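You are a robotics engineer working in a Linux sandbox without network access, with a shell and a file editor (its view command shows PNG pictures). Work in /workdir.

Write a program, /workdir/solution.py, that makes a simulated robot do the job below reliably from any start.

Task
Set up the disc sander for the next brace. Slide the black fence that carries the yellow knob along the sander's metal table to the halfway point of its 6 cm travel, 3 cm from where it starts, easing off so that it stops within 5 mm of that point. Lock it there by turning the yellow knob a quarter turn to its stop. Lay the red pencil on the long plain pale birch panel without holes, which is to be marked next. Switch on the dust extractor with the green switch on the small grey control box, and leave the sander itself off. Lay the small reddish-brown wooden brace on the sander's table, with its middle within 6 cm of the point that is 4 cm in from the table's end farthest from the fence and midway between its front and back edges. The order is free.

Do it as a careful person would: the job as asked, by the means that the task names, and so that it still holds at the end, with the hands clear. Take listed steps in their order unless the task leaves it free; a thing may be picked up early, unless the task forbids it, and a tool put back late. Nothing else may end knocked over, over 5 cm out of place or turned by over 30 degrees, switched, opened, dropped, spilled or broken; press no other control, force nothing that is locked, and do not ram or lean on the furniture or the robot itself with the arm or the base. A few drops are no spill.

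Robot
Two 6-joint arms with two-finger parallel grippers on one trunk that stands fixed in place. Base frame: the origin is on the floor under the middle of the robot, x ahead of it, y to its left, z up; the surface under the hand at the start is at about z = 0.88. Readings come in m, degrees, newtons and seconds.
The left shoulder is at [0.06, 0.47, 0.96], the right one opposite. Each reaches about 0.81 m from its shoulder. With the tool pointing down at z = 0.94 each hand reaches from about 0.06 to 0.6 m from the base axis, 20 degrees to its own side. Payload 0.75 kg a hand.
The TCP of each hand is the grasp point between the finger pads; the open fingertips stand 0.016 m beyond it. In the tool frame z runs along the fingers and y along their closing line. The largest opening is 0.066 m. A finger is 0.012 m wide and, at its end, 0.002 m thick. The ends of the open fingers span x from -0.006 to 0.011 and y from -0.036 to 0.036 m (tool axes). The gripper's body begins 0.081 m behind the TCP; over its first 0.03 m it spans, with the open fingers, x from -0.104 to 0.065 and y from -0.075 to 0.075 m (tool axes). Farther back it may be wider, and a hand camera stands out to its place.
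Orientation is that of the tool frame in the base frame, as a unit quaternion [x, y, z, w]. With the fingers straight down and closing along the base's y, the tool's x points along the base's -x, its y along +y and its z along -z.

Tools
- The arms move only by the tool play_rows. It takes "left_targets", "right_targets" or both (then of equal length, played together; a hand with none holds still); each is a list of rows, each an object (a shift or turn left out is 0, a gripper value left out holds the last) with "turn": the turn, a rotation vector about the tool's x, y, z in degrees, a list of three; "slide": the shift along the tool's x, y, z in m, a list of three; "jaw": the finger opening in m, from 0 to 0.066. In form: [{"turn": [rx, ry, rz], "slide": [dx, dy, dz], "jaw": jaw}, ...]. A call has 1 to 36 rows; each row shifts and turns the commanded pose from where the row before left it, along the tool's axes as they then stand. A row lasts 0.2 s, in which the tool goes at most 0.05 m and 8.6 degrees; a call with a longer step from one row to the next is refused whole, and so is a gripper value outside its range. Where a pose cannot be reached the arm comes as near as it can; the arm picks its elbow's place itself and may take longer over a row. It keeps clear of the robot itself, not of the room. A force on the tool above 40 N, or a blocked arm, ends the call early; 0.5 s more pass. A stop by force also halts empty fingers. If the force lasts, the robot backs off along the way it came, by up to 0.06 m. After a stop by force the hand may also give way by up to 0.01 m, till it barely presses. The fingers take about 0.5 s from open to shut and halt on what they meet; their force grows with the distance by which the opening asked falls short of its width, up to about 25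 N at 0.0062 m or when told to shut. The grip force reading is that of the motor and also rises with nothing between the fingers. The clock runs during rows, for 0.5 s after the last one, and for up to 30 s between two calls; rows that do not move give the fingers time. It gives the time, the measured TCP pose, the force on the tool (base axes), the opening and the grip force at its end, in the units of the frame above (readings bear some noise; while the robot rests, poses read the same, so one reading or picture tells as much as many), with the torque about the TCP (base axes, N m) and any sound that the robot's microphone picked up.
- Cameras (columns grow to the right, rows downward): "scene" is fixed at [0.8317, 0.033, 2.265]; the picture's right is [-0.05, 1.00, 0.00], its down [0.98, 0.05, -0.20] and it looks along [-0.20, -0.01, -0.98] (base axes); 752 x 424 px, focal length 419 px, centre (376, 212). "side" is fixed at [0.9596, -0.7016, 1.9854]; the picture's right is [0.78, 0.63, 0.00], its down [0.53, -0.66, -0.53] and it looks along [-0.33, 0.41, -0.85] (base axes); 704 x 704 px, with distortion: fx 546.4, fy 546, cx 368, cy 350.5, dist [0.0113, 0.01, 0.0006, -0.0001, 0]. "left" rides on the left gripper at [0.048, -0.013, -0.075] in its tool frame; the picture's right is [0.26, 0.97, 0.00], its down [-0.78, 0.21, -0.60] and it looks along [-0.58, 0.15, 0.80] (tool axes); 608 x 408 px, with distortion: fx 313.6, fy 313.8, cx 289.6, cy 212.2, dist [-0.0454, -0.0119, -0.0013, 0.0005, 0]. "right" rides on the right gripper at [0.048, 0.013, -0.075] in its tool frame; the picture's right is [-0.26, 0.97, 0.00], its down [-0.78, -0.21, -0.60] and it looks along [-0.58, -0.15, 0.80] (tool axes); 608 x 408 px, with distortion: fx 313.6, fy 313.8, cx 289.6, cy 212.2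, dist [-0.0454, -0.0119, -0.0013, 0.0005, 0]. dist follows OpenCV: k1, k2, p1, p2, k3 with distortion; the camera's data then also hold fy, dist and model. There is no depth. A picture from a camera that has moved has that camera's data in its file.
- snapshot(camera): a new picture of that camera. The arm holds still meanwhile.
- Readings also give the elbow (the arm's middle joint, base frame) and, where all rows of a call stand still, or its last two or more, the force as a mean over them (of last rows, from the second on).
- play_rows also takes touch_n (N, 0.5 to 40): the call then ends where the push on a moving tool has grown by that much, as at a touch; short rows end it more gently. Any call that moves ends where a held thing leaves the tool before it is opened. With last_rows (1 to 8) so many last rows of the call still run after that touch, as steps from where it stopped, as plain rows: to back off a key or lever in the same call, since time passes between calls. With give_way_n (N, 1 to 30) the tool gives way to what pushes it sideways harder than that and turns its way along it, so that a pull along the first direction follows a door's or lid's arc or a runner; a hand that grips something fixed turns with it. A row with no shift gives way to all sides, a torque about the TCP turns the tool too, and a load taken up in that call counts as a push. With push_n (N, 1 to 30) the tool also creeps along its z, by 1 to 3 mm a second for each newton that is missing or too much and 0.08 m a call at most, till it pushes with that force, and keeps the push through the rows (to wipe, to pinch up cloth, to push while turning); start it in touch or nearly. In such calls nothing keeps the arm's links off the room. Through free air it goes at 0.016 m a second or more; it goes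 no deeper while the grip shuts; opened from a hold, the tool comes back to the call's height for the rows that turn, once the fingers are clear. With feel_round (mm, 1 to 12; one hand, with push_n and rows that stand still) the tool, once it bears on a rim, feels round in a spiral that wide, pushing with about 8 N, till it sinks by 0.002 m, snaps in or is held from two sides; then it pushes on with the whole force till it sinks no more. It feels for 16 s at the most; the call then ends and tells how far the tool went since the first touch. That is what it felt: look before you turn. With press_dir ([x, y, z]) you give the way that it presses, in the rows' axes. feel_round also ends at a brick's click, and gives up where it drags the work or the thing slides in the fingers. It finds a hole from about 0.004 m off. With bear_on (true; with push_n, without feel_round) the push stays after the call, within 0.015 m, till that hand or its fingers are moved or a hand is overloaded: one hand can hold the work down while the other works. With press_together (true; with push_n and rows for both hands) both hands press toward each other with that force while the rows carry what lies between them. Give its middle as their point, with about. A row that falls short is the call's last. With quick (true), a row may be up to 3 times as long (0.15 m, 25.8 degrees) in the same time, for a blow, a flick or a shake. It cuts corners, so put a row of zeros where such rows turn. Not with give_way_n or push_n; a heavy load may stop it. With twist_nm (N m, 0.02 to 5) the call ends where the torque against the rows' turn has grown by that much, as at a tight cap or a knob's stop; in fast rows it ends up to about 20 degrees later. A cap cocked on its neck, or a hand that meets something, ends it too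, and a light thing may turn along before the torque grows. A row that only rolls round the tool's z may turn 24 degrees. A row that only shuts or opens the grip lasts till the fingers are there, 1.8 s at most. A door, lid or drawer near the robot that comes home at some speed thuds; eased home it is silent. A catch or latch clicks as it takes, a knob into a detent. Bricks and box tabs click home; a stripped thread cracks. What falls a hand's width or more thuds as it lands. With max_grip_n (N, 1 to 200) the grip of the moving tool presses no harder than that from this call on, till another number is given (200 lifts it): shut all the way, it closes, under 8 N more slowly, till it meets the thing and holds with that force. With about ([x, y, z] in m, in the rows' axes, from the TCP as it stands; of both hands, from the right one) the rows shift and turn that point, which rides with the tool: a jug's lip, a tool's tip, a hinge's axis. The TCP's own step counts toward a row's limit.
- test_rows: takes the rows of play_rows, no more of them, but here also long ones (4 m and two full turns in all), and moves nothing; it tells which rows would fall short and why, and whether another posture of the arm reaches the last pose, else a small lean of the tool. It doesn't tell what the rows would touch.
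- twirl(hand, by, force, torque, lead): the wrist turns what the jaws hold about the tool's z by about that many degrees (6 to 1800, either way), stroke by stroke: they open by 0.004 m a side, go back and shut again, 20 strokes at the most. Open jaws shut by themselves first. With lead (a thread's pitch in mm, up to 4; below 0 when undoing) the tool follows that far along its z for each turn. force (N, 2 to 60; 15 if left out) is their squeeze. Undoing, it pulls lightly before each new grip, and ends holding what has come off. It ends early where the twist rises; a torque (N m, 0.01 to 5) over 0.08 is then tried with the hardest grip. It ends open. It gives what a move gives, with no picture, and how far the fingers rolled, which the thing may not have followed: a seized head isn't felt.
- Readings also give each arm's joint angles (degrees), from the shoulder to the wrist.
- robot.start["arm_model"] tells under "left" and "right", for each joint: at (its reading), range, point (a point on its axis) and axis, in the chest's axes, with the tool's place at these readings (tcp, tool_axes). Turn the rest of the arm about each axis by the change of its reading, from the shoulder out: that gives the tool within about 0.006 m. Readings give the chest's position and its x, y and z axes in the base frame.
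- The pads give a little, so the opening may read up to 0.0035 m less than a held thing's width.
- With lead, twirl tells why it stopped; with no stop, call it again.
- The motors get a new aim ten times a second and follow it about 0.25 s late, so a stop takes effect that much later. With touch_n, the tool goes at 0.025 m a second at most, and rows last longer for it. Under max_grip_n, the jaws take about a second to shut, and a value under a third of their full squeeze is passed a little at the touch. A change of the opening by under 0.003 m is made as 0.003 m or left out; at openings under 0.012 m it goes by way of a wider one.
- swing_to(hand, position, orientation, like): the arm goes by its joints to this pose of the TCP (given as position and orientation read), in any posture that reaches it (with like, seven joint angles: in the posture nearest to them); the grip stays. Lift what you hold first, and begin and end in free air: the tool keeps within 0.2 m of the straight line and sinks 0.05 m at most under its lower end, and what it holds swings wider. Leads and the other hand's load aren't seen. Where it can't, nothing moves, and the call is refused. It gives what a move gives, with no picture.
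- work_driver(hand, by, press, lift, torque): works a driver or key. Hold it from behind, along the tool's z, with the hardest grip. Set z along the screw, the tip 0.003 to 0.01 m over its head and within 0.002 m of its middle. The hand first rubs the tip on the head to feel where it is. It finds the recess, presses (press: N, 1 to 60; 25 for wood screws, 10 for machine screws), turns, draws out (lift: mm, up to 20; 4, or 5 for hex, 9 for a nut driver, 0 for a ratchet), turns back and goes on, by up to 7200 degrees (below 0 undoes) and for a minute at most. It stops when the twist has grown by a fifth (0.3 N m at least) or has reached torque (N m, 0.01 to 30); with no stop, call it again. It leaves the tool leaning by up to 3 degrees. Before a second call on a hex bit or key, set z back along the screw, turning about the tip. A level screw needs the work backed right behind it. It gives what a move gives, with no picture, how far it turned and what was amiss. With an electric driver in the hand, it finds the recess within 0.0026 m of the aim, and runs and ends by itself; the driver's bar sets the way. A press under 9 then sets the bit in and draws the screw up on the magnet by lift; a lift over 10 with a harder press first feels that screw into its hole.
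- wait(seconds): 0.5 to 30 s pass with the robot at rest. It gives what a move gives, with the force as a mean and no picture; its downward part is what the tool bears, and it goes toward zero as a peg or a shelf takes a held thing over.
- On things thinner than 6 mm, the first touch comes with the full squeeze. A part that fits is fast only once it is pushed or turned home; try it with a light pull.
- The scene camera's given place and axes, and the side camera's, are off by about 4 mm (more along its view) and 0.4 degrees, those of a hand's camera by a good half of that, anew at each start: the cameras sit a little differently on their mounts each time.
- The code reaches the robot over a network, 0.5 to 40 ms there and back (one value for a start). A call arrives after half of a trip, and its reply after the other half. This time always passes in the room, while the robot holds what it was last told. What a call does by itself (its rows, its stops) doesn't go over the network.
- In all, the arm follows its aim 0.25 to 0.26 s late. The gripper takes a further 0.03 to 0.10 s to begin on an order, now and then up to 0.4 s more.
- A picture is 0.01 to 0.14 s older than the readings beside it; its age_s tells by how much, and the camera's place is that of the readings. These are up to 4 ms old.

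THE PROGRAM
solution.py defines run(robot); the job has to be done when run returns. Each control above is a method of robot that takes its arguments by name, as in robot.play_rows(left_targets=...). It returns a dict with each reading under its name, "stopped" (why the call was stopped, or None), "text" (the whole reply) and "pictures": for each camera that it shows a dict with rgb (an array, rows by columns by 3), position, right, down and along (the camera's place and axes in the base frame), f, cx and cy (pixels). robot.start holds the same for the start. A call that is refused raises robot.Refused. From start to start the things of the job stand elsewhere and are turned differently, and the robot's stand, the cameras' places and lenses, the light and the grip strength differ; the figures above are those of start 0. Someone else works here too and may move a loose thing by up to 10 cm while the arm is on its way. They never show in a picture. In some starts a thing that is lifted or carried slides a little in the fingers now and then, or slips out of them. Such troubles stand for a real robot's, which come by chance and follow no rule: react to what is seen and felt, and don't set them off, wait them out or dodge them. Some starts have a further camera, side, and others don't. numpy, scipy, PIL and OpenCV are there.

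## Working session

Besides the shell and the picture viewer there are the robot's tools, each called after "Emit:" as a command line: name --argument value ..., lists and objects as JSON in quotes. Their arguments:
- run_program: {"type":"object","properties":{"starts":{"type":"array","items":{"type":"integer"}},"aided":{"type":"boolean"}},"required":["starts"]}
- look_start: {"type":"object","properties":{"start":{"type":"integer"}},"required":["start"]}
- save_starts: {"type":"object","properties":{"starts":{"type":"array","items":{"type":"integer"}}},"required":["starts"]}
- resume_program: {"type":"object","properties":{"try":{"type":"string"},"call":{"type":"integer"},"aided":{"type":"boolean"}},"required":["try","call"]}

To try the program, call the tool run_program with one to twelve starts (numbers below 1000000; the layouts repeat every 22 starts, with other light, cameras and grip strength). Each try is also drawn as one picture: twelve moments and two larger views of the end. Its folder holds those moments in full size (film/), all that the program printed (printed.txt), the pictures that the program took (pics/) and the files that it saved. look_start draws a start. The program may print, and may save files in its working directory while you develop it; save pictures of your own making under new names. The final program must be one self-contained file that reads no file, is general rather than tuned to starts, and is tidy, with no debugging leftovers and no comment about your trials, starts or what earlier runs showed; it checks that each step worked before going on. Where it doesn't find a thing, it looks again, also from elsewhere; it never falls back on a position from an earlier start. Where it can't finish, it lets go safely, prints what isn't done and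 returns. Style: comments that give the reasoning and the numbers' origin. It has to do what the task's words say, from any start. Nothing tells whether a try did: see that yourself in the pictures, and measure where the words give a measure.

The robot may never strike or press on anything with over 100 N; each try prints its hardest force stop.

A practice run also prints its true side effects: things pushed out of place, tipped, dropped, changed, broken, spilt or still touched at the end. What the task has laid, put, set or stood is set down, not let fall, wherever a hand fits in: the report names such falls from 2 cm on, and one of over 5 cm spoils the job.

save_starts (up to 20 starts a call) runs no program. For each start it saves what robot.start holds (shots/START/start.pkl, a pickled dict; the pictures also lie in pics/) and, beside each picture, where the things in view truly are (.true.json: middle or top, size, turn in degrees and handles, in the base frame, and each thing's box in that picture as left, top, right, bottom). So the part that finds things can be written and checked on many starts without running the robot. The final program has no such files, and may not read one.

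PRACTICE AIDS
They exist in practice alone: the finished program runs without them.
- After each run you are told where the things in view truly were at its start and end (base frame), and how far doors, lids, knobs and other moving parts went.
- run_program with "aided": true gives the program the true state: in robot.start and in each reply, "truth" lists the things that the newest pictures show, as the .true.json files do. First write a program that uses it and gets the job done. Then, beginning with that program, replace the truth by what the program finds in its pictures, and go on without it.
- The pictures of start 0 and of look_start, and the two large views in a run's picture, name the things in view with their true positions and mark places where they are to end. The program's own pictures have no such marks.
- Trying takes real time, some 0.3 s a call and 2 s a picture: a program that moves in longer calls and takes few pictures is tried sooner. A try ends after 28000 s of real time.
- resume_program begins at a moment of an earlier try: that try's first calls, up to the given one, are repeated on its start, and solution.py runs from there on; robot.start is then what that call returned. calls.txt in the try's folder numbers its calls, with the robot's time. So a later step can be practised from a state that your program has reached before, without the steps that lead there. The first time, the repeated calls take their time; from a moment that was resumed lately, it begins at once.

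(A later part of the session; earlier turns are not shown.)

Emit:
run_program --starts '[0]' --aided true

```text
start 0: the program ran to its end; ended at 167 s after 87 calls; force stops 1, the hardest at 40 N; side effects: none; picture: runs/009_start0/film.png
truly, at the start (base frame, m): sander fence middle [0.496, 0.048, 1.072], slid to 0.0 (shut 0.0, open 0.06); fence lock middle [0.483, 0.049, 1.098], turned to 0.0 degrees (shut 0.0, open 90.0); pencil middle [0.369, -0.256, 0.884], turned -103.0 degrees; birch back panel middle [0.816, -0.345, 0.884], turned -1.0 degrees; extractor switch middle [0.607, 0.27, 0.957], turned to -22.0 degrees (shut -22.0, open 22.0); hardwood brace middle [0.45, -0.27, 0.895], turned -90.0 degrees; sander table top [0.493, -0.065, 1.062], turned -90.0 degrees; tape measure middle [0.3, -0.5, 0.913], turned -90.0 degrees
truly, at the end (base frame, m): sander fence middle [0.496, 0.015, 1.072], slid to 0.0333 (shut 0.0, open 0.06); fence lock middle [0.483, 0.016, 1.098], turned to 90.0 degrees (shut 0.0, open 90.0); pencil middle [0.577, -0.334, 0.893], turned -76.0 degrees; birch back panel middle [0.815, -0.345, 0.884], turned -1.0 degrees; extractor switch middle [0.593, 0.27, 0.957], turned to 22.0 degrees (shut -22.0, open 22.0); hardwood brace middle [0.478, -0.089, 1.077], turned 45.0 degrees; sander table top [0.493, -0.065, 1.062], turned -90.0 degrees; tape measure middle [0.3, -0.5, 0.913], turned -90.0 degrees
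truly, parts that move: sander fence slides from 0 (shut) to 60 (open) mm: 0 at the start, 0 to 34.7 on the way, 33.3 at the end; fence lock turns from 0 (shut) to 90 (open) degrees: 0 at the start, 0 to 90 on the way, 90 at the end; extractor switch turns from -22 (shut) to 22 (open) degrees: -22 at the start, -22 to 22 on the way, 22 at the end; sander switch turns from -22 (shut) to 22 (open) degrees: -22 at the start, -22 to -22 on the way, -22 at the end; sanding disc turns from 0 (shut) to 360 (open) degrees: -0 at the start, -0 to -0 on the way, -0 at the end
gap 0.066 
   132.5 r swing<travel n17 at [ 548.1 -384.4 1044.8] lag [-0.1  0.1  0.   0.1  0.6 -0.1] F [-19.  -6.  -7.] gap 0.066 
#15 r pan ok q [0.89 0.89 0.89] sup [0.9] u 1.7 [ 578.4 -345.1  888.7] [-2.3] d [-12.8 -10.9   0.7] 
   136.0 r swing<travel n11 at [ 351.8 -333.1 1002.8] lag [-0.   1.2 -0.2 -0.3  0.3  0. ] F [13.  5.  4.] gap 0.066 
#16 r pen ok q [0.9 0.9 0.9 0.9] sup [0.9] u 0.4 [ 370.3 -267.4  883.9] [76.9] d [-14.6  -4.1   0.8]  true [0.369, -0.256, 0.884] -103.0
   138.6 r swing<travel n5 at [ 362.7 -268.5  931.2] lag [ 0.  -0.6  0.3 -0.4  0.1  0. ] F [2. 1. 6.] gap 0.066 
#17 r pen ok q [0.9 0.9 0.9 0.9] sup [0.9] u 0.5 [ 370.6 -267.3  884. ] [76.9] d [-0.5 -0.9 -0.9]  true [0.369, -0.256, 0.884] -103.0
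   141.2 r move<lower n5 at [ 369.8 -264.7  910.6] lag [ 0.1 -0.3  0.7 -0.3  0.2  0.1] F [-8. -5.  2.] gap 0.0279 
   143.1 r move<lower n7 at [ 371.8 -264.3  896.3] lag [-0.  -0.5 -0.3 -0.2  0.5 -0.4] F [ 1.  2. 14.] gap 0.0276 
   144.1 r grip<pick n1 at [ 371.7 -264.   896.3] lag [ 0.1 -0.5 -0.2 -0.3  0.4  0.3] F [ 1.  0. 15.] gap 0.0062 
   145.8 r move<carry n6 at [ 363.9 -269.9  924.9] lag [ 0.1  1.7  0.5 -0.4 -0.3  0. ] F [ -0.   2. -10.] gap 0.0062 
   147.3 r swing<travel n4 at [ 363.3 -271.6  969.1] lag [-0.1  1.5  0.6 -0.1 -0.4 -0.1] F [ 1.  0. -9.] gap 0.0062 
   150.8 r swing<travel n15 at [ 568.2 -346.   985.7] lag [-0.1 -0.3  1.2 -0.  -0.7  0.2] F [-25.  -5.  -8.] gap 0.0062 
   152.1 r swing<travel n4 at [ 570.5 -347.   944. ] lag [-0.3  1.7 -0.8  0.2  0.8 -0. ] F [17.  4.  4.] gap 0.0062 
   153.8 r move<lower n6 at [ 577.4 -343.3  917.3] lag [-0.2  0.1  0.4 -0.2  0.  -0.2] F [-22.  -6.  -3.] gap 0.0062 
   154.8 r settle<move n2 at [ 577.3 -342.6  920.7] lag [-0.2  0.3 -0.  -0.2  0.2 -0.1] F [-23.  -6.  -4.] gap 0.0062 
   156.7 r move<lower n7 at [ 578.1 -343.8  905.3] lag [-0.1 -0.1 -0.9 -0.   0.9 -0.3] F [14.  4. 17.] gap 0.0062 
   157.6 r grip<carry n1 at [ 579.9 -343.4  905.5] lag [-0.2 -0.1 -0.8 -0.   0.3 -0.2] F [12.  3. 12.] gap 0.0217 
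   159.4 r move<carry n6 at [ 570.8 -346.4  934.2] lag [-0.1  2.4  0.4 -0.  -0.1  0.1] F [ 1. -1. -7.] gap 0.022 
   160.7 r swing<travel n4 at [ 555.2 -376.7  999.9] lag [ 0.3  2.5 -0.3 -0.2  0.1  0.1] F [ 8.  2. -3.] gap 0.0657 
#18 r pen ok q [0.9 0.9 0.9 0.9] sup [0.9] u 0.2 [ 579.5 -346.9  892.7] [103.1] d [ 0.5 -1.6  0.5]  true [0.577, -0.334, 0.893] -76.0
   166.9 r swing<travel n17 at [ 300.1 -481.  1156.9] lag [-0.5  0.8 -0.1  0.3 -0.3 -0.6] F [11.  0.  7.] gap 0.0657
```

```bash
cd /workdir/dev; wc -l src/*.py; cat build.sh; cat tail.py; cat sub.py; cat show.sh
```

```text
  135 src/p1.py
  120 src/p2.py
  242 src/p3.py
  167 src/p4.py
  258 src/p5.py
  218 src/p6.py
  291 src/p7.py
 1431 total
#!/bin/bash
# build.sh [tail]  -> dev/main.py (clean) and solution.py (with an optional development tail)
cd /workdir/dev; cat src/p*.py > main.py
if [ -n "$1" ]; then cat main.py "$@" > ../solution.py; fi


# ======== development only ========
import pickle, traceback
np.set_printoptions(suppress=True, linewidth=220, precision=2)
DEV = dict(log=[], n=0, verbose=True)
_look, _send, _Fit_init, _snap = Workshop.look, Arm.send, Fit.__init__, Arm.snapshot
def _fit_init(self, *a, **k):
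    _Fit_init(self, *a, **k); DEV.setdefault('fits', []).append(self)
Fit.__init__ = _fit_init
def _snapshot(self):
    o = self.robot.snapshot(camera=self.name); DEV['truth'] = o.get('truth'); DEV['pic'] = o['pictures'][self.name]
    return HandView(o['pictures'][self.name], self, self.gap())
Arm.snapshot = _snapshot
def look(self, arm, thing, reach=0.08, view=None):
    DEV['fits'] = []; view = view or arm.snapshot(); before = self.belief.copy()
    ok = _look(self, arm, thing, reach, view)
    f = max(DEV['fits'], key=Fit.quality); v = self.belief[thing.name]; DEV['n'] += 1
    tr = ''
    for t in DEV.get('truth') or []:
        if (thing.name, t['name']) in (('sander', 'sander fence'), ('sander', 'fence lock'), ('control box', 'extractor switch')): tr += f" true {t['now']}"
        if thing.loose and thing.name in t['name']: tr += f" true {t['centre']} {t.get('yaw')}"
    rel = inv(view.tool(self.belief)) @ thing.frames(self.belief)[-1]; rel0 = inv(view.tool(before)) @ thing.frames(before)[-1]
    extra = v[3:].copy()
    if thing.name == 'sander': extra[1] *= 1000
    print(f"#{DEV['n']} {arm.name[0]} {thing.name[:3]} {'ok' if ok else 'NO'} q", np.array([x.quality() for x in DEV['fits']]), 'sup', f.support, f'u {norm(f.u):.1f}',
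          (v[:3] * 1e3).round(1), extra.round(1), 'd', ((rel - rel0)[:3, 3] * 1e3).round(1), tr)
    im = view.rgb.astype(np.uint8).copy()
    if hasattr(f, 'hits') and len(f.hits) == len(f.pixels):
        for p, h in zip(f.pixels, f.hits): cv2.circle(im, tuple(map(int, np.round(p))), 1, (0, 255, 255) if h > .5 else (255, 0, 255), -1)
    cv2.putText(im, f"{DEV['n']} {thing.name} {f.quality():.2f}", (5, 400), 0, .6, (0, 255, 0), 2)
    cv2.imwrite(f"fit_{DEV['n']:03d}.jpg", im[..., ::-1])
    DEV['log'].append(dict(n=DEV['n'], arm=arm.name, thing=thing.name, reach=reach, pic=DEV['pic'], gap=arm.gap(), mean=before.mean, cov=before.cov, slots=before.slots, located=[t.name for t in self.located]))
    return ok
Workshop.look = look
def send(self, commands, jaw=None):
    import inspect
    try: _send(self, commands, jaw)
    finally:
        r = self.reply; names = [f.function for f in inspect.stack()[1:5] if f.function not in ('follow',)]
        sound = [l for l in r['text'].split('\n') if 'sound' in l.lower() or 'hear' in l.lower()]
        if DEV['verbose'] or r['stopped'] or sound:
            print(f"   {r['clock']:.1f} {self.name[0]} {'<'.join(names[:2])} n{len(commands)} at", (self.tool()[:3, 3] * 1e3).round(1), 'lag', (self.joints() - commands[-1]).round(1), 'F', np.round(self.reading('force')), 'gap', self.gap(), r['stopped'] or '', *sound)
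Arm.send = send
_run = run
def run(robot):
    try: _run(robot)
    except Exception: print(traceback.format_exc())
    finally: pickle.dump(dict(start=dict(robot.start), log=DEV['log']), open('log.pkl', 'wb'))
def sub(f,a,b):
    f='/workdir/dev/src/'+f;s=open(f).read();assert s.count(a)==1,(f,a,s.count(a));open(f,'w').write(s.replace(a,b))
def between_marks(f,a,b,new):
    f='/workdir/dev/src/'+f;s=open(f).read();i=s.index(a);k=s.index(b,i) if b else len(s);open(f,'w').write(s[:i]+new+s[k:])
#!/bin/bash
# show.sh RUN [pattern] : the log without plain motion lines
d=$(ls -d /workdir/runs/$1_* ); grep -v "^   [0-9.]* [lr] .*gap [0-9.]* $" $d/printed.txt | cut -c1-${2:-200}
```

```bash
cd /workdir/dev; cat src/p1.py src/p2.py src/p3.py
```

```text
"""Set up the disc sander: fence, lock, brace, pencil and dust extractor.

The scene camera tells roughly where things are. The arms' readings are degrees off, so
the hand cameras do the rest: edge models of the things are fitted to their pictures,
and one Kalman filter learns the things' places and the arms' errors together. Every
step is checked in a new picture and done again if it didn't take.

Lengths are in metres and angles in degrees. A pose is a 4 x 4 matrix. The things' sizes
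are the task's, or else their build as measured in close pictures; no place is assumed.
"""
import copy
import itertools

import cv2
import numpy as np
from numpy.linalg import inv, norm
from scipy.ndimage import gaussian_filter1d, maximum_filter1d
from scipy.spatial.transform import Rotation

BENCH = 0.88        # the bench top's height, from the robot's description
TIP = 0.016         # the fingertips stand this far beyond the TCP
WIDE_OPEN = 0.066


class Failed(Exception):
    """A step can't be carried out as planned."""


# ------------------------------------------------------------------------------ geometry

def unit(v):
    v = np.asarray(v, float)
    return v / np.maximum(norm(v, axis=-1, keepdims=True), 1e-12)


def pose(at=(0, 0, 0), turn=(0, 0, 0)):
    T = np.eye(4)
    T[:3, :3] = cv2.Rodrigues(np.radians(np.asarray(turn, float)))[0]
    T[:3, 3] = at
    return T


def level(x, y, z, yaw):
    return pose((x, y, z), (0, 0, yaw))


def tool_pose(at, heading, tilt, roll=0.0):
    """Fingers pointing down, swung by tilt toward the heading, then rolled about themselves."""
    return level(*at, heading) @ pose(turn=(0, 180 - tilt, 0)) @ pose(turn=(0, 0, roll))


def apply(T, points):
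    return np.asarray(points, float) @ T[:3, :3].T + T[:3, 3]


def turn_of(T):
    return Rotation.from_matrix(T[:3, :3]).as_rotvec(degrees=True)


def pose_miss(target, T):
    """The shift, and the turn in radians, that take T to the target."""
    return np.r_[(target - T)[:3, 3], np.radians(turn_of(target @ inv(T)))]


def between(A, B, share):
    T = A @ pose(turn=share * turn_of(inv(A) @ B))
    T[:3, 3] += share * (B - A)[:3, 3]
    return T


def moved(T, shift):
    return pose(shift) @ T


def wrap(angle, period=360):
    return (angle + period / 2) % period - period / 2


def lattice(*axes):
    """All combinations of the values along each axis, one to a row."""
    return np.stack(np.meshgrid(*axes, indexing='ij'), -1).reshape(-1, len(axes)).astype(float)


def spread(reach, count):
    return np.linspace(-reach, reach, count)


def first(items):
    return items[0]


class Box:
    def __init__(self, centre, half):
        self.centre, self.half = np.array(centre, float), np.array(half, float)

    def corners(self):
        return self.centre + self.half * lattice((-1, 1), (-1, 1), (-1, 1))

    def distance(self, points):
        """Distance of the points from the box, negative inside it."""
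        out = np.abs(points - self.centre) - self.half
        return norm(np.maximum(out, 0), axis=-1) + np.minimum(out.max(-1), 0)

    def hides(self, eye, points):
        ray = points - eye
        ray = np.where(np.abs(ray) < 1e-9, 1e-9, ray)
        a, b = (self.centre - self.half - eye) / ray, (self.centre + self.half - eye) / ray
        enter, leave = np.minimum(a, b).max(1), np.maximum(a, b).min(1)
        return (enter < leave) & (enter > 0) & (enter < 0.99)

    def edges(self, eye, spacing, colour=None, radius=0.0):
        """The edges seen from the eye; with a colour, only the outline. Radius rounds them."""
        half, axes, rows = self.half - radius, np.eye(3), []
        for k, si, sj in itertools.product(range(3), (-1, 1), (-1, 1)):
            i, j = (k + 1) % 3, (k + 2) % 3
            corner = si * axes[i] + sj * axes[j]
            mid = self.centre + corner * half
            faces = int(si * (eye - mid)[i] > 0) + int(sj * (eye - mid)[j] > 0)
            if half[k] > 0.001 and (faces == 1 or (faces == 2 and colour is None)):
                out = unit(np.cross(axes[k], eye - mid))
                out *= np.sign(out @ corner)
                mid, along = mid + radius * out, half[k] * axes[k]
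                rows.append(edge(mid - along, mid + along, spacing, out, colour))
        return np.vstack(rows)


def edge(a, b, spacing, outward=(0, 0, 0), colour=None):
    """Points along an edge. Each row: place, direction, outward side, colour of the inner side."""
    a, b = np.asarray(a, float), np.asarray(b, float)
    count = max(1, round(norm(b - a) / spacing))
    rest = np.r_[unit(b - a), outward, np.zeros(3) if colour is None else colour]
    share = (np.arange(count)[:, None] + 0.5) / count
    return np.hstack([a + share * (b - a), np.tile(rest, (count, 1))])


# ------------------------------------------------------------------------------ pictures

# Weights on the logarithms of red, green and blue. Only differences between neighbouring
# spots are used, so brightness and colour cast drop out.
YELLOW = np.array([0.5, 0.5, -1.0])
RED = np.array([1.0, -1.0, 0.0])
GREEN = np.array([-0.7, 1.0, -0.3])
TEAL = np.array([-1.0, 0.5, 0.5])
DARK = np.full(3, -1 / 3)
BROWN = 2 * RED + 0.5 * DARK


def sample(image, pixels):
    """The image's values at these pixels; zero outside it."""
    flat = np.clip(pixels, -9, 9999).astype(np.float32).reshape(-1, 2)
    rows = np.resize(flat, (len(flat) // 1024 + 1, 1024, 2))    # remap wants a small 2-D grid
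    values = cv2.remap(image, rows, None, cv2.INTER_LINEAR).reshape(-1, *image.shape[2:])
    return values[:len(flat)].reshape(pixels.shape[:-1] + image.shape[2:])


class View:
    """A picture, its lens, and which of its pixels are clear of the robot."""

    def __init__(self, picture):
        self.rgb = cv2.GaussianBlur(np.asarray(picture['rgb'], np.float32), (0, 0), 0.6)
        self.log = np.log(self.rgb + 10)        # the offset keeps grain in black from counting
        self.clear = np.ones(self.rgb.shape[:2], np.float32)
        self.focal = np.array([picture['f'], picture.get('fy', picture['f'])])
        self.centre = np.array([picture['cx'], picture['cy']])
        self.dist = np.array(picture.get('dist', np.zeros(5)), float)
        axes = np.array([picture['right'], picture['down'], picture['along']]).T
        self.given_pose = pose(picture['position'], turn_of(axes))

    def camera(self, state):
        return self.given_pose

    def pixels(self, points):
        """Pixels of points in the camera's frame, by OpenCV's lens model."""
        k1, k2, p1, p2, k3 = self.dist
        z = np.maximum(points[..., 2], 0.002)
        x, y = points[..., 0] / z, points[..., 1] / z
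        r = np.minimum(x * x + y * y, 2.0)      # past the picture's corners the model folds back
        gain = 1 + r * (k1 + r * (k2 + r * k3))
        u = x * gain + 2 * p1 * x * y + p2 * (r + 2 * x * x)
        v = y * gain + 2 * p2 * x * y + p1 * (r + 2 * y * y)
        return np.stack([u, v], -1) * self.focal + self.centre

    def without(self, *solids):
        """The mask of clear pixels, less what these sets of corners (camera frame) cover."""
        mask = self.clear.copy()
        for corners in solids:
            if corners[:, 2].min() > 0:
                hull = cv2.convexHull(self.pixels(corners).round().astype(np.int32))
                cv2.fillConvexPoly(mask, hull, 0)
        return mask

    def edge_strength(self, mask, pixels, normals, colours, reach):
        """Relative contrast at half-pixel steps along each normal, reach pixels either way."""
        steps = np.arange(-reach - 1, reach + 1.01, 0.5)
        grid = pixels[:, None] + steps[:, None] * normals[:, None]
        along = normals[:, None, ::-1] * (1, -1)
        rgb = np.mean([sample(self.rgb, grid + s * along) for s in range(-2, 3)], 0)
        step = (rgb[:, :-4] - rgb[:, 4:]) / (gaussian_filter1d(rgb, 6, axis=1)[:, 2:-2] + 20)
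        coloured = np.maximum(np.einsum('ntc,nc->nt', step, colours), 0)
        strength = np.where(colours.any(1)[:, None], coloured, np.sqrt((step ** 2).mean(2)))
        clear = sample(mask, grid) > 0.99
        return steps[2:-2], strength * (clear[:, :-4] & clear[:, 4:])


def edge_peaks(steps, strength):
    """Sub-pixel places of the contrast peaks, and from 0 to 1 how surely each is an edge."""
    peak = (strength == maximum_filter1d(strength, 7, axis=1)) & (strength > 0.04)  # over grain
    left, right = np.roll(strength, 1, 1), np.roll(strength, -1, 1)
    peak &= (left > 0) & (right > 0)
    peak[:, [0, -1]] = False
    shift = 0.25 * (left - right) / np.minimum(left + right - 2 * strength, -1e-6)
    return steps + np.clip(shift, -0.25, 0.25), peak * strength / (strength + 0.12)


def search(view, state, thing, mask, centre, reach, yaws):
    """Try the thing at all places within reach of the centre; best (score, x, y, yaw)."""
    to_camera = inv(view.camera(state))
    probes = thing.probes(state)
    ends = np.cumsum([len(group) for group in probes])
    points = np.vstack(probes)

    def colours_at(places, yaw, spots):
        spots = apply(level(0, 0, thing.height(state), yaw), spots)
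        pixels = view.pixels(apply(to_camera, np.pad(places, ((0, 0), (0, 1)))[:, None] + spots))
        return np.where(sample(mask, pixels)[..., None] > 0.99, sample(view.log, pixels), np.nan)

    def best_of(places, angles):
        scores = np.array([thing.score(*np.split(colours_at(places, yaw, points), ends[:-1], 1))
                           for yaw in angles])
        scores = np.nan_to_num(scores, nan=-9)
        k, i = np.unravel_index(scores.argmax(), scores.shape)
        return np.r_[scores[k, i], places[i], angles[k]]

    # Only the places where the thing's key point has most of its colour are worth trying.
    places = centre + lattice(*[np.arange(-r, r, thing.grain) for r in np.broadcast_to(reach, 2)])
    ring = thing.surround * unit([(1, 0, 0), (1, 1, 0), (0, 1, 0), (-1, 1, 0)])
    tint = colours_at(places, 0, np.vstack([(0, 0, 0), ring, -ring])) @ thing.tint
    hint = np.nan_to_num(tint[:, :1] - np.fmax(tint[:, 1:5], tint[:, 5:]), nan=-9).max(1)
    best = best_of(places[np.argsort(-hint)[:4000]], yaws)
    for step in (thing.grain, thing.grain / 3):
        best = best_of(best[1:3] + lattice(*[spread(2 * step, 7)] * 2), best[3] + spread(800 * step, 7))
    return best


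def average(values):
    """Mean over a group of probes (axis 1) that are in view; NaN where none is."""
    seen = np.isfinite(values)
    return np.where(seen.any(1), np.where(seen, values, 0).sum(1) / np.maximum(seen.sum(1), 1), np.nan)


def vote(contrast, enough):
    """From -1 to 1, how well a row of probes shows a contrast; hidden ones count for nothing."""
    return np.nan_to_num(np.clip(contrast / enough, -1, 1)).mean(1)


# -------------------------------------------------------------------------------- things
# A thing's state is x, y, z and yaw of its frame, then the positions of its moving parts.
# It is found by the colours at a few probes, and measured by its edges.

class Thing:
    grain = 0.003           # step of the search, about a pixel of the scene camera
    yaws = np.arange(-90, 90, 4.0)
    solids = ()             # boxes that the hand must keep clear of
    marks = np.zeros((1, 3))
    loose = False

    def first_state(self):
        """Its state and the state's deviation before it has been seen."""
        return (0, 0, BENCH + self.above_bench, 0), (1, 1, 0.001, 90)

    def key_points(self, state):
        """What a picture of it should show."""
        return apply(self.frame(state), self.body.corners())

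    def frame(self, state):
        return level(*state[self.name][:4])

    def height(self, state):
        return state[self.name][2]

    def frames(self, state):
        """The pose of each part."""
        return [self.frame(state)]

    def blinds(self):
        """Boxes (part, box) that hide edges of the other parts."""
        return []


class Pencil(Thing):
    """Its frame lies in the middle of the red paint, which is 137 mm long and 7.5 mm thick."""
    name, above_bench, tint, surround, sure = 'pencil', 0.004, -GREEN, 0.012, 0.1
    body = Box((0, 0, 0), (0.0685, 0.00375, 0.00375))
    solids = (Box((0, 0, 0), (0.093, 0.004, 0.004)),)
    marks = lattice((-0.06, 0.06), [0], [0])
    loose = True
    # It is so thin that the fingertips go down to the bench, and lean little.
    opening, tip_height, tilts, grip_places = 0.028, 0.0, (0, 10, -10, 20, -20, 35), (0, -0.015, 0.015, -0.03, 0.03)

    def probes(self, state):
        along = np.r_[spread(0.066, 15), -0.105, -0.075, 0.075, 0.105]
        return [lattice(along, [side], [0]) for side in (0, -0.011, 0.011)]

    def score(self, middle, left, right):
        # A line that is redder than both its sides, and that ends where the paint does.
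        # Redness is taken as lack of green, which also holds where the gloss shines white.
        ridge = middle @ self.tint - np.fmax(left @ self.tint, right @ self.tint)
        unlike = vote(np.abs((left - right) @ DARK), 1.5)
        return (vote(ridge[:, :15], 0.15) + 0.3 * vote(ridge[:, :15], 1) - unlike
                - 0.3 * vote(np.maximum(ridge[:, 15:], 0), 0.3))

    def edges(self, eyes):
        sides = self.body.edges(eyes[0], 0.004, RED, self.body.half[1])
        ends = [edge((x, -0.0015, 0.002), (x, 0.0015, 0.002), 0.001, (x, 0, 0), RED) for x in (-0.0685, 0.0685)]
        return [np.vstack([sides, *ends])]


class Brace(Thing):
    name, above_bench, tint, surround, sure = 'brace', 0.015, BROWN, 0.04, 0.5
    grain = 0.004
    body = Box((0, 0, 0), (0.06, 0.015, 0.015))
    solids = (body,)
    marks = lattice((-0.05, 0.05), [0], [0])
    loose = True
    # The sander's table is reached only with a leaning hand, so the brace is taken with that lean.
    opening, tip_height, tilts, grip_places = 0.052, 0.008, range(0, 46, 5), (0, -0.015, 0.015)

    def probes(self, state):
        along = spread(0.052, 7)
        return [lattice(along, (-0.008, 0.008), [0.015]), lattice(along, [-0.033], [0]), lattice(along, [0.033], [0]),
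                lattice([-0.076], spread(0.008, 3), [0]), lattice([0.076], spread(0.008, 3), [0])]

    def score(self, top, *around):
        # Evenly reddish-brown, unlike what lies on each of its four sides.
        inside = average(top @ BROWN)[:, None]
        outside = [vote(inside - side @ BROWN, 0.4) for side in around]
        border = average(np.concatenate(around, 1) @ RED)[:, None]
        uneven = average(np.abs(top @ BROWN - inside))
        unlike = vote(np.abs((around[0] - around[1]) @ DARK), 2)
        return (np.mean(outside, 0) * np.isfinite(top[..., 0]).mean(1) - uneven - unlike
                + 0.5 * (vote(top @ RED - border, 0.12) - 1))

    def edges(self, eyes):
        return [self.body.edges(eyes[0], 0.004, BROWN)]


class Panel(Thing):
    """The birch panel's near end: 196 mm wide, 9 mm thick. Its frame is on the top, 60 mm in."""
    name, above_bench, tint, surround, sure = 'panel', 0.009, -YELLOW, 0.125, 0.3
    grain = 0.006
    yaws = np.arange(-60, 61, 4.0)              # it runs away from the robot
    body = Box((0, 0, -0.0045), (0.06, 0.098, 0.0045))
    marks = lattice([-0.06], (-0.09, 0.09), [0])

    def probes(self, state):
        across, along = spread(0.085, 7), spread(0.048, 5)
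        return [lattice((-0.03, 0, 0.03, 0.05), across, [0]),
                lattice([-0.051], across, [0]), lattice([-0.072], across, [-0.009]),
                lattice(along, [0.089], [0]), lattice(along, [0.110], [-0.009]),
                lattice(along, [-0.089], [0]), lattice(along, [-0.110], [-0.009])]

    def score(self, top, *borders):
        # Plain and less yellow than the bench beyond its end and both sides, yet no darker.
        pale = [vote((outer - inner) @ YELLOW, 0.1) for inner, outer in zip(borders[::2], borders[1::2])]
        top = np.concatenate([top, *borders[::2]], 1)
        uneven = average(norm(top - average(top)[:, None], axis=2))
        darker = average(top @ DARK) - average(np.concatenate(borders[1::2], 1) @ DARK)
        return 0.7 * np.mean(pale, 0) + 0.3 * np.min(pale, 0) - uneven - np.maximum(darker - 0.2, 0)

    def edges(self, eyes):
        corner = np.array([-0.06, 0.098, 0])
        rows = [edge(corner * (1, -1, 1), corner, 0.006, (-1, 0, 0), -YELLOW - 0.5 * DARK)]
        rows += [edge((-0.06, y, 0), (0.07, y, 0), 0.006, (0, y, 0), -YELLOW - 0.5 * DARK) for y in (-0.098, 0.098)]
        return [np.vstack(rows)]


class ControlBox(Thing):
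    """Its frame is the lever's pivot, on the top. The lever tips 22 degrees either way."""
    name, above_bench, tint, surround, sure = 'control box', 0.06, GREEN, 0.03, 0.5
    yaws = np.arange(-44, 45, 4.0)              # it faces the robot
    OFF, ON = 22, -22                           # OFF leans away from the front
    case = Box((0, 0, -0.03), (0.040, 0.055, 0.030))
    lever = Box((0, 0, 0.021), (0.004, 0.004, 0.0135))
    solids = (case,)

    def first_state(self):
        mean, sigma = super().first_state()
        return (*mean, self.OFF), (*sigma, 3)

    def key_points(self, state):
        base, lever = self.frames(state)
        return np.vstack([apply(base, self.case.corners()[1::2]), apply(lever, self.lever.corners())])

    def frames(self, state):
        base = self.frame(state)
        return [base, base @ pose(turn=(0, state[self.name][4], 0))]

    def probes(self, state):
        lever = apply(pose(turn=(0, state[self.name][4], 0)), lattice([0], [0], (0.018, 0.024, 0.03)))
        rim = np.vstack([lattice((-1, 1), spread(0.7, 4), [0]), lattice(spread(0.7, 4), (-1, 1), [0])])
        return [lever, rim * (0.031, 0.046, 0), rim * (0.049, 0.064, 0)]

    def score(self, lever, top, around):
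        green = lever @ GREEN - average(top @ GREEN)[:, None]
        plain = average(norm(top - average(top)[:, None], axis=2))
        return vote(green, 0.15) + 0.3 * vote(green, 1) + 0.5 * vote(norm(top - around, axis=2), 0.3) - plain - 0.4

    def edges(self, eyes):
        rim = self.case.edges(eyes[0], 0.006)
        sides = self.lever.edges(eyes[1], 0.002, GREEN, 0.004)
        sides[:, :3] += sides[:, 6:9] * 0.08 * (sides[:, 2:3] - 0.021)      # it widens toward its head
        return [rim[rim[:, 2] > -0.001], sides]

    def blinds(self):
        return [(1, self.lever)]


class Sander(Thing):
    """Its frame is the knob's wing at the fence's start: x toward the disc, y to the left.

    The state goes on with the fence's travel (along -y) and the knob's turn (clockwise).
    """
    name, above_bench, tint, surround, sure = 'sander', 0.22, YELLOW, 0.02, 0.5
    yaws = np.arange(-44, 45, 3.0)              # its table faces the robot
    table = Box((0.0105, -0.079, -0.043), (0.0503, 0.100, 0.005))
    fence = Box((0.0151, 0, -0.0267), (0.0347, 0.0058, 0.0105))
    wing = Box((0, 0, 0), (0.015, 0.004, 0.0068))
    housing = Box((0.09, -0.079, -0.03), (0.03, 0.087, 0.087))
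    solids = (table, housing,
              Box((0.17, -0.079, -0.01), (0.09, 0.07, 0.07)),           # motor
              Box((0.135, -0.079, 0.075), (0.03, 0.025, 0.03)),         # its own switch
              Box((0.12, -0.079, -0.185), (0.175, 0.137, 0.035)),       # boards and foot
              Box((0.14, -0.075, -0.1), (0.15, 0.115, 0.055)))          # stand and dust pipe

    def first_state(self):
        # The fence's travel is counted from where it is found, so it starts at nought for sure.
        mean, sigma = super().first_state()
        return (*mean, 0, 0), (*sigma, 0.0002, 2)

    def key_points(self, state):
        base, fence, knob = self.frames(state)
        return np.vstack([apply(base, self.table.corners()[1::2]), apply(fence, self.fence.corners()[1::2]),
                          apply(knob, self.wing.corners())])

    def frames(self, state):
        base, (travel, turn) = self.frame(state), state[self.name][4:]
        fence = base @ pose((0, -travel, 0))
        return [base, fence, fence @ pose(turn=(0, 0, -turn))]

    def probes(self, state):
        travel, turn = state[self.name][4:]
        knob = apply(level(0, -travel, 0, -turn), lattice(spread(0.009, 3), [0], [0.003]))
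        arc = np.radians(spread(60, 7))
        housing = np.c_[np.full(7, 0.085), -0.079 + 0.083 * np.sin(arc), -0.03 + 0.083 * np.cos(arc)]
        motor = lattice((0.18, 0.22), (-0.119, -0.079, -0.039), [0.025])
        table = lattice((-0.03, -0.01), (-0.17, -0.13, -0.09), [-0.038])
        return [knob, np.vstack([housing, motor]), table]

    def score(self, knob, body, table):
        grey = average(table)[:, None]
        return (vote((knob - grey) @ YELLOW, 0.4) + 0.3 * vote((knob - grey) @ YELLOW, 2)
                + vote((body - grey) @ TEAL, 0.2) - 1)

    def edges(self, eyes):
        top = self.table.centre + (0, 0, 0.005)
        rows = [edge(top + (x, -0.1, 0), top + (x, 0.1, 0), 0.008) for x in (-0.0503, -0.0353, -0.0183, -0.0033)]
        rows += [edge(top + (-0.0503, y, 0), top + (0.0503, y, 0), 0.004) for y in (-0.1, 0.1)]
        disc = top + (0.0542, 0, 0.008)
        if eyes[0][0] < disc[0]:
            rim = [np.array([0, np.sin(a), np.cos(a)]) for a in np.radians(spread(85, 41))]
            rows += [edge(disc + 0.075 * a, disc + 0.075 * b, 1, a, 2 * RED) for a, b in zip(rim, rim[1:])]
        return [np.vstack(rows), self.fence.edges(eyes[1], 0.003, DARK, 0.0015),
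                self.wing.edges(eyes[2], 0.0015, YELLOW, 0.0024)]

    def blinds(self):
        return [(1, self.fence), (2, self.wing)]


class Fingers(Thing):
    """The wide open fingers' outline. It tells how the hand's camera sits on its mount."""

    def __init__(self, view):
        self.name, self.view = None, view

    def frames(self, state):
        return [self.view.tool(state)]

    def edges(self, eyes):
        rows = []
        for side in (-1, 1):
            outline = np.array([(15.2, 47.9, -15.5), (10, 32.2, 14.5), (-1.3, 33, 14.5), (-6.4, 33, -15.5)])
            outline *= (0.001, 0.001 * side, 0.001)
            for a, b, out in zip(outline, outline[1:], ((1, 0, 0), (0, -side, 1), (-1, -side, 0))):
                rows.append(edge(a + 0.1 * (b - a), b - 0.1 * (b - a), norm(b - a) / 20, out, DARK))
        return [np.vstack(rows)]
```

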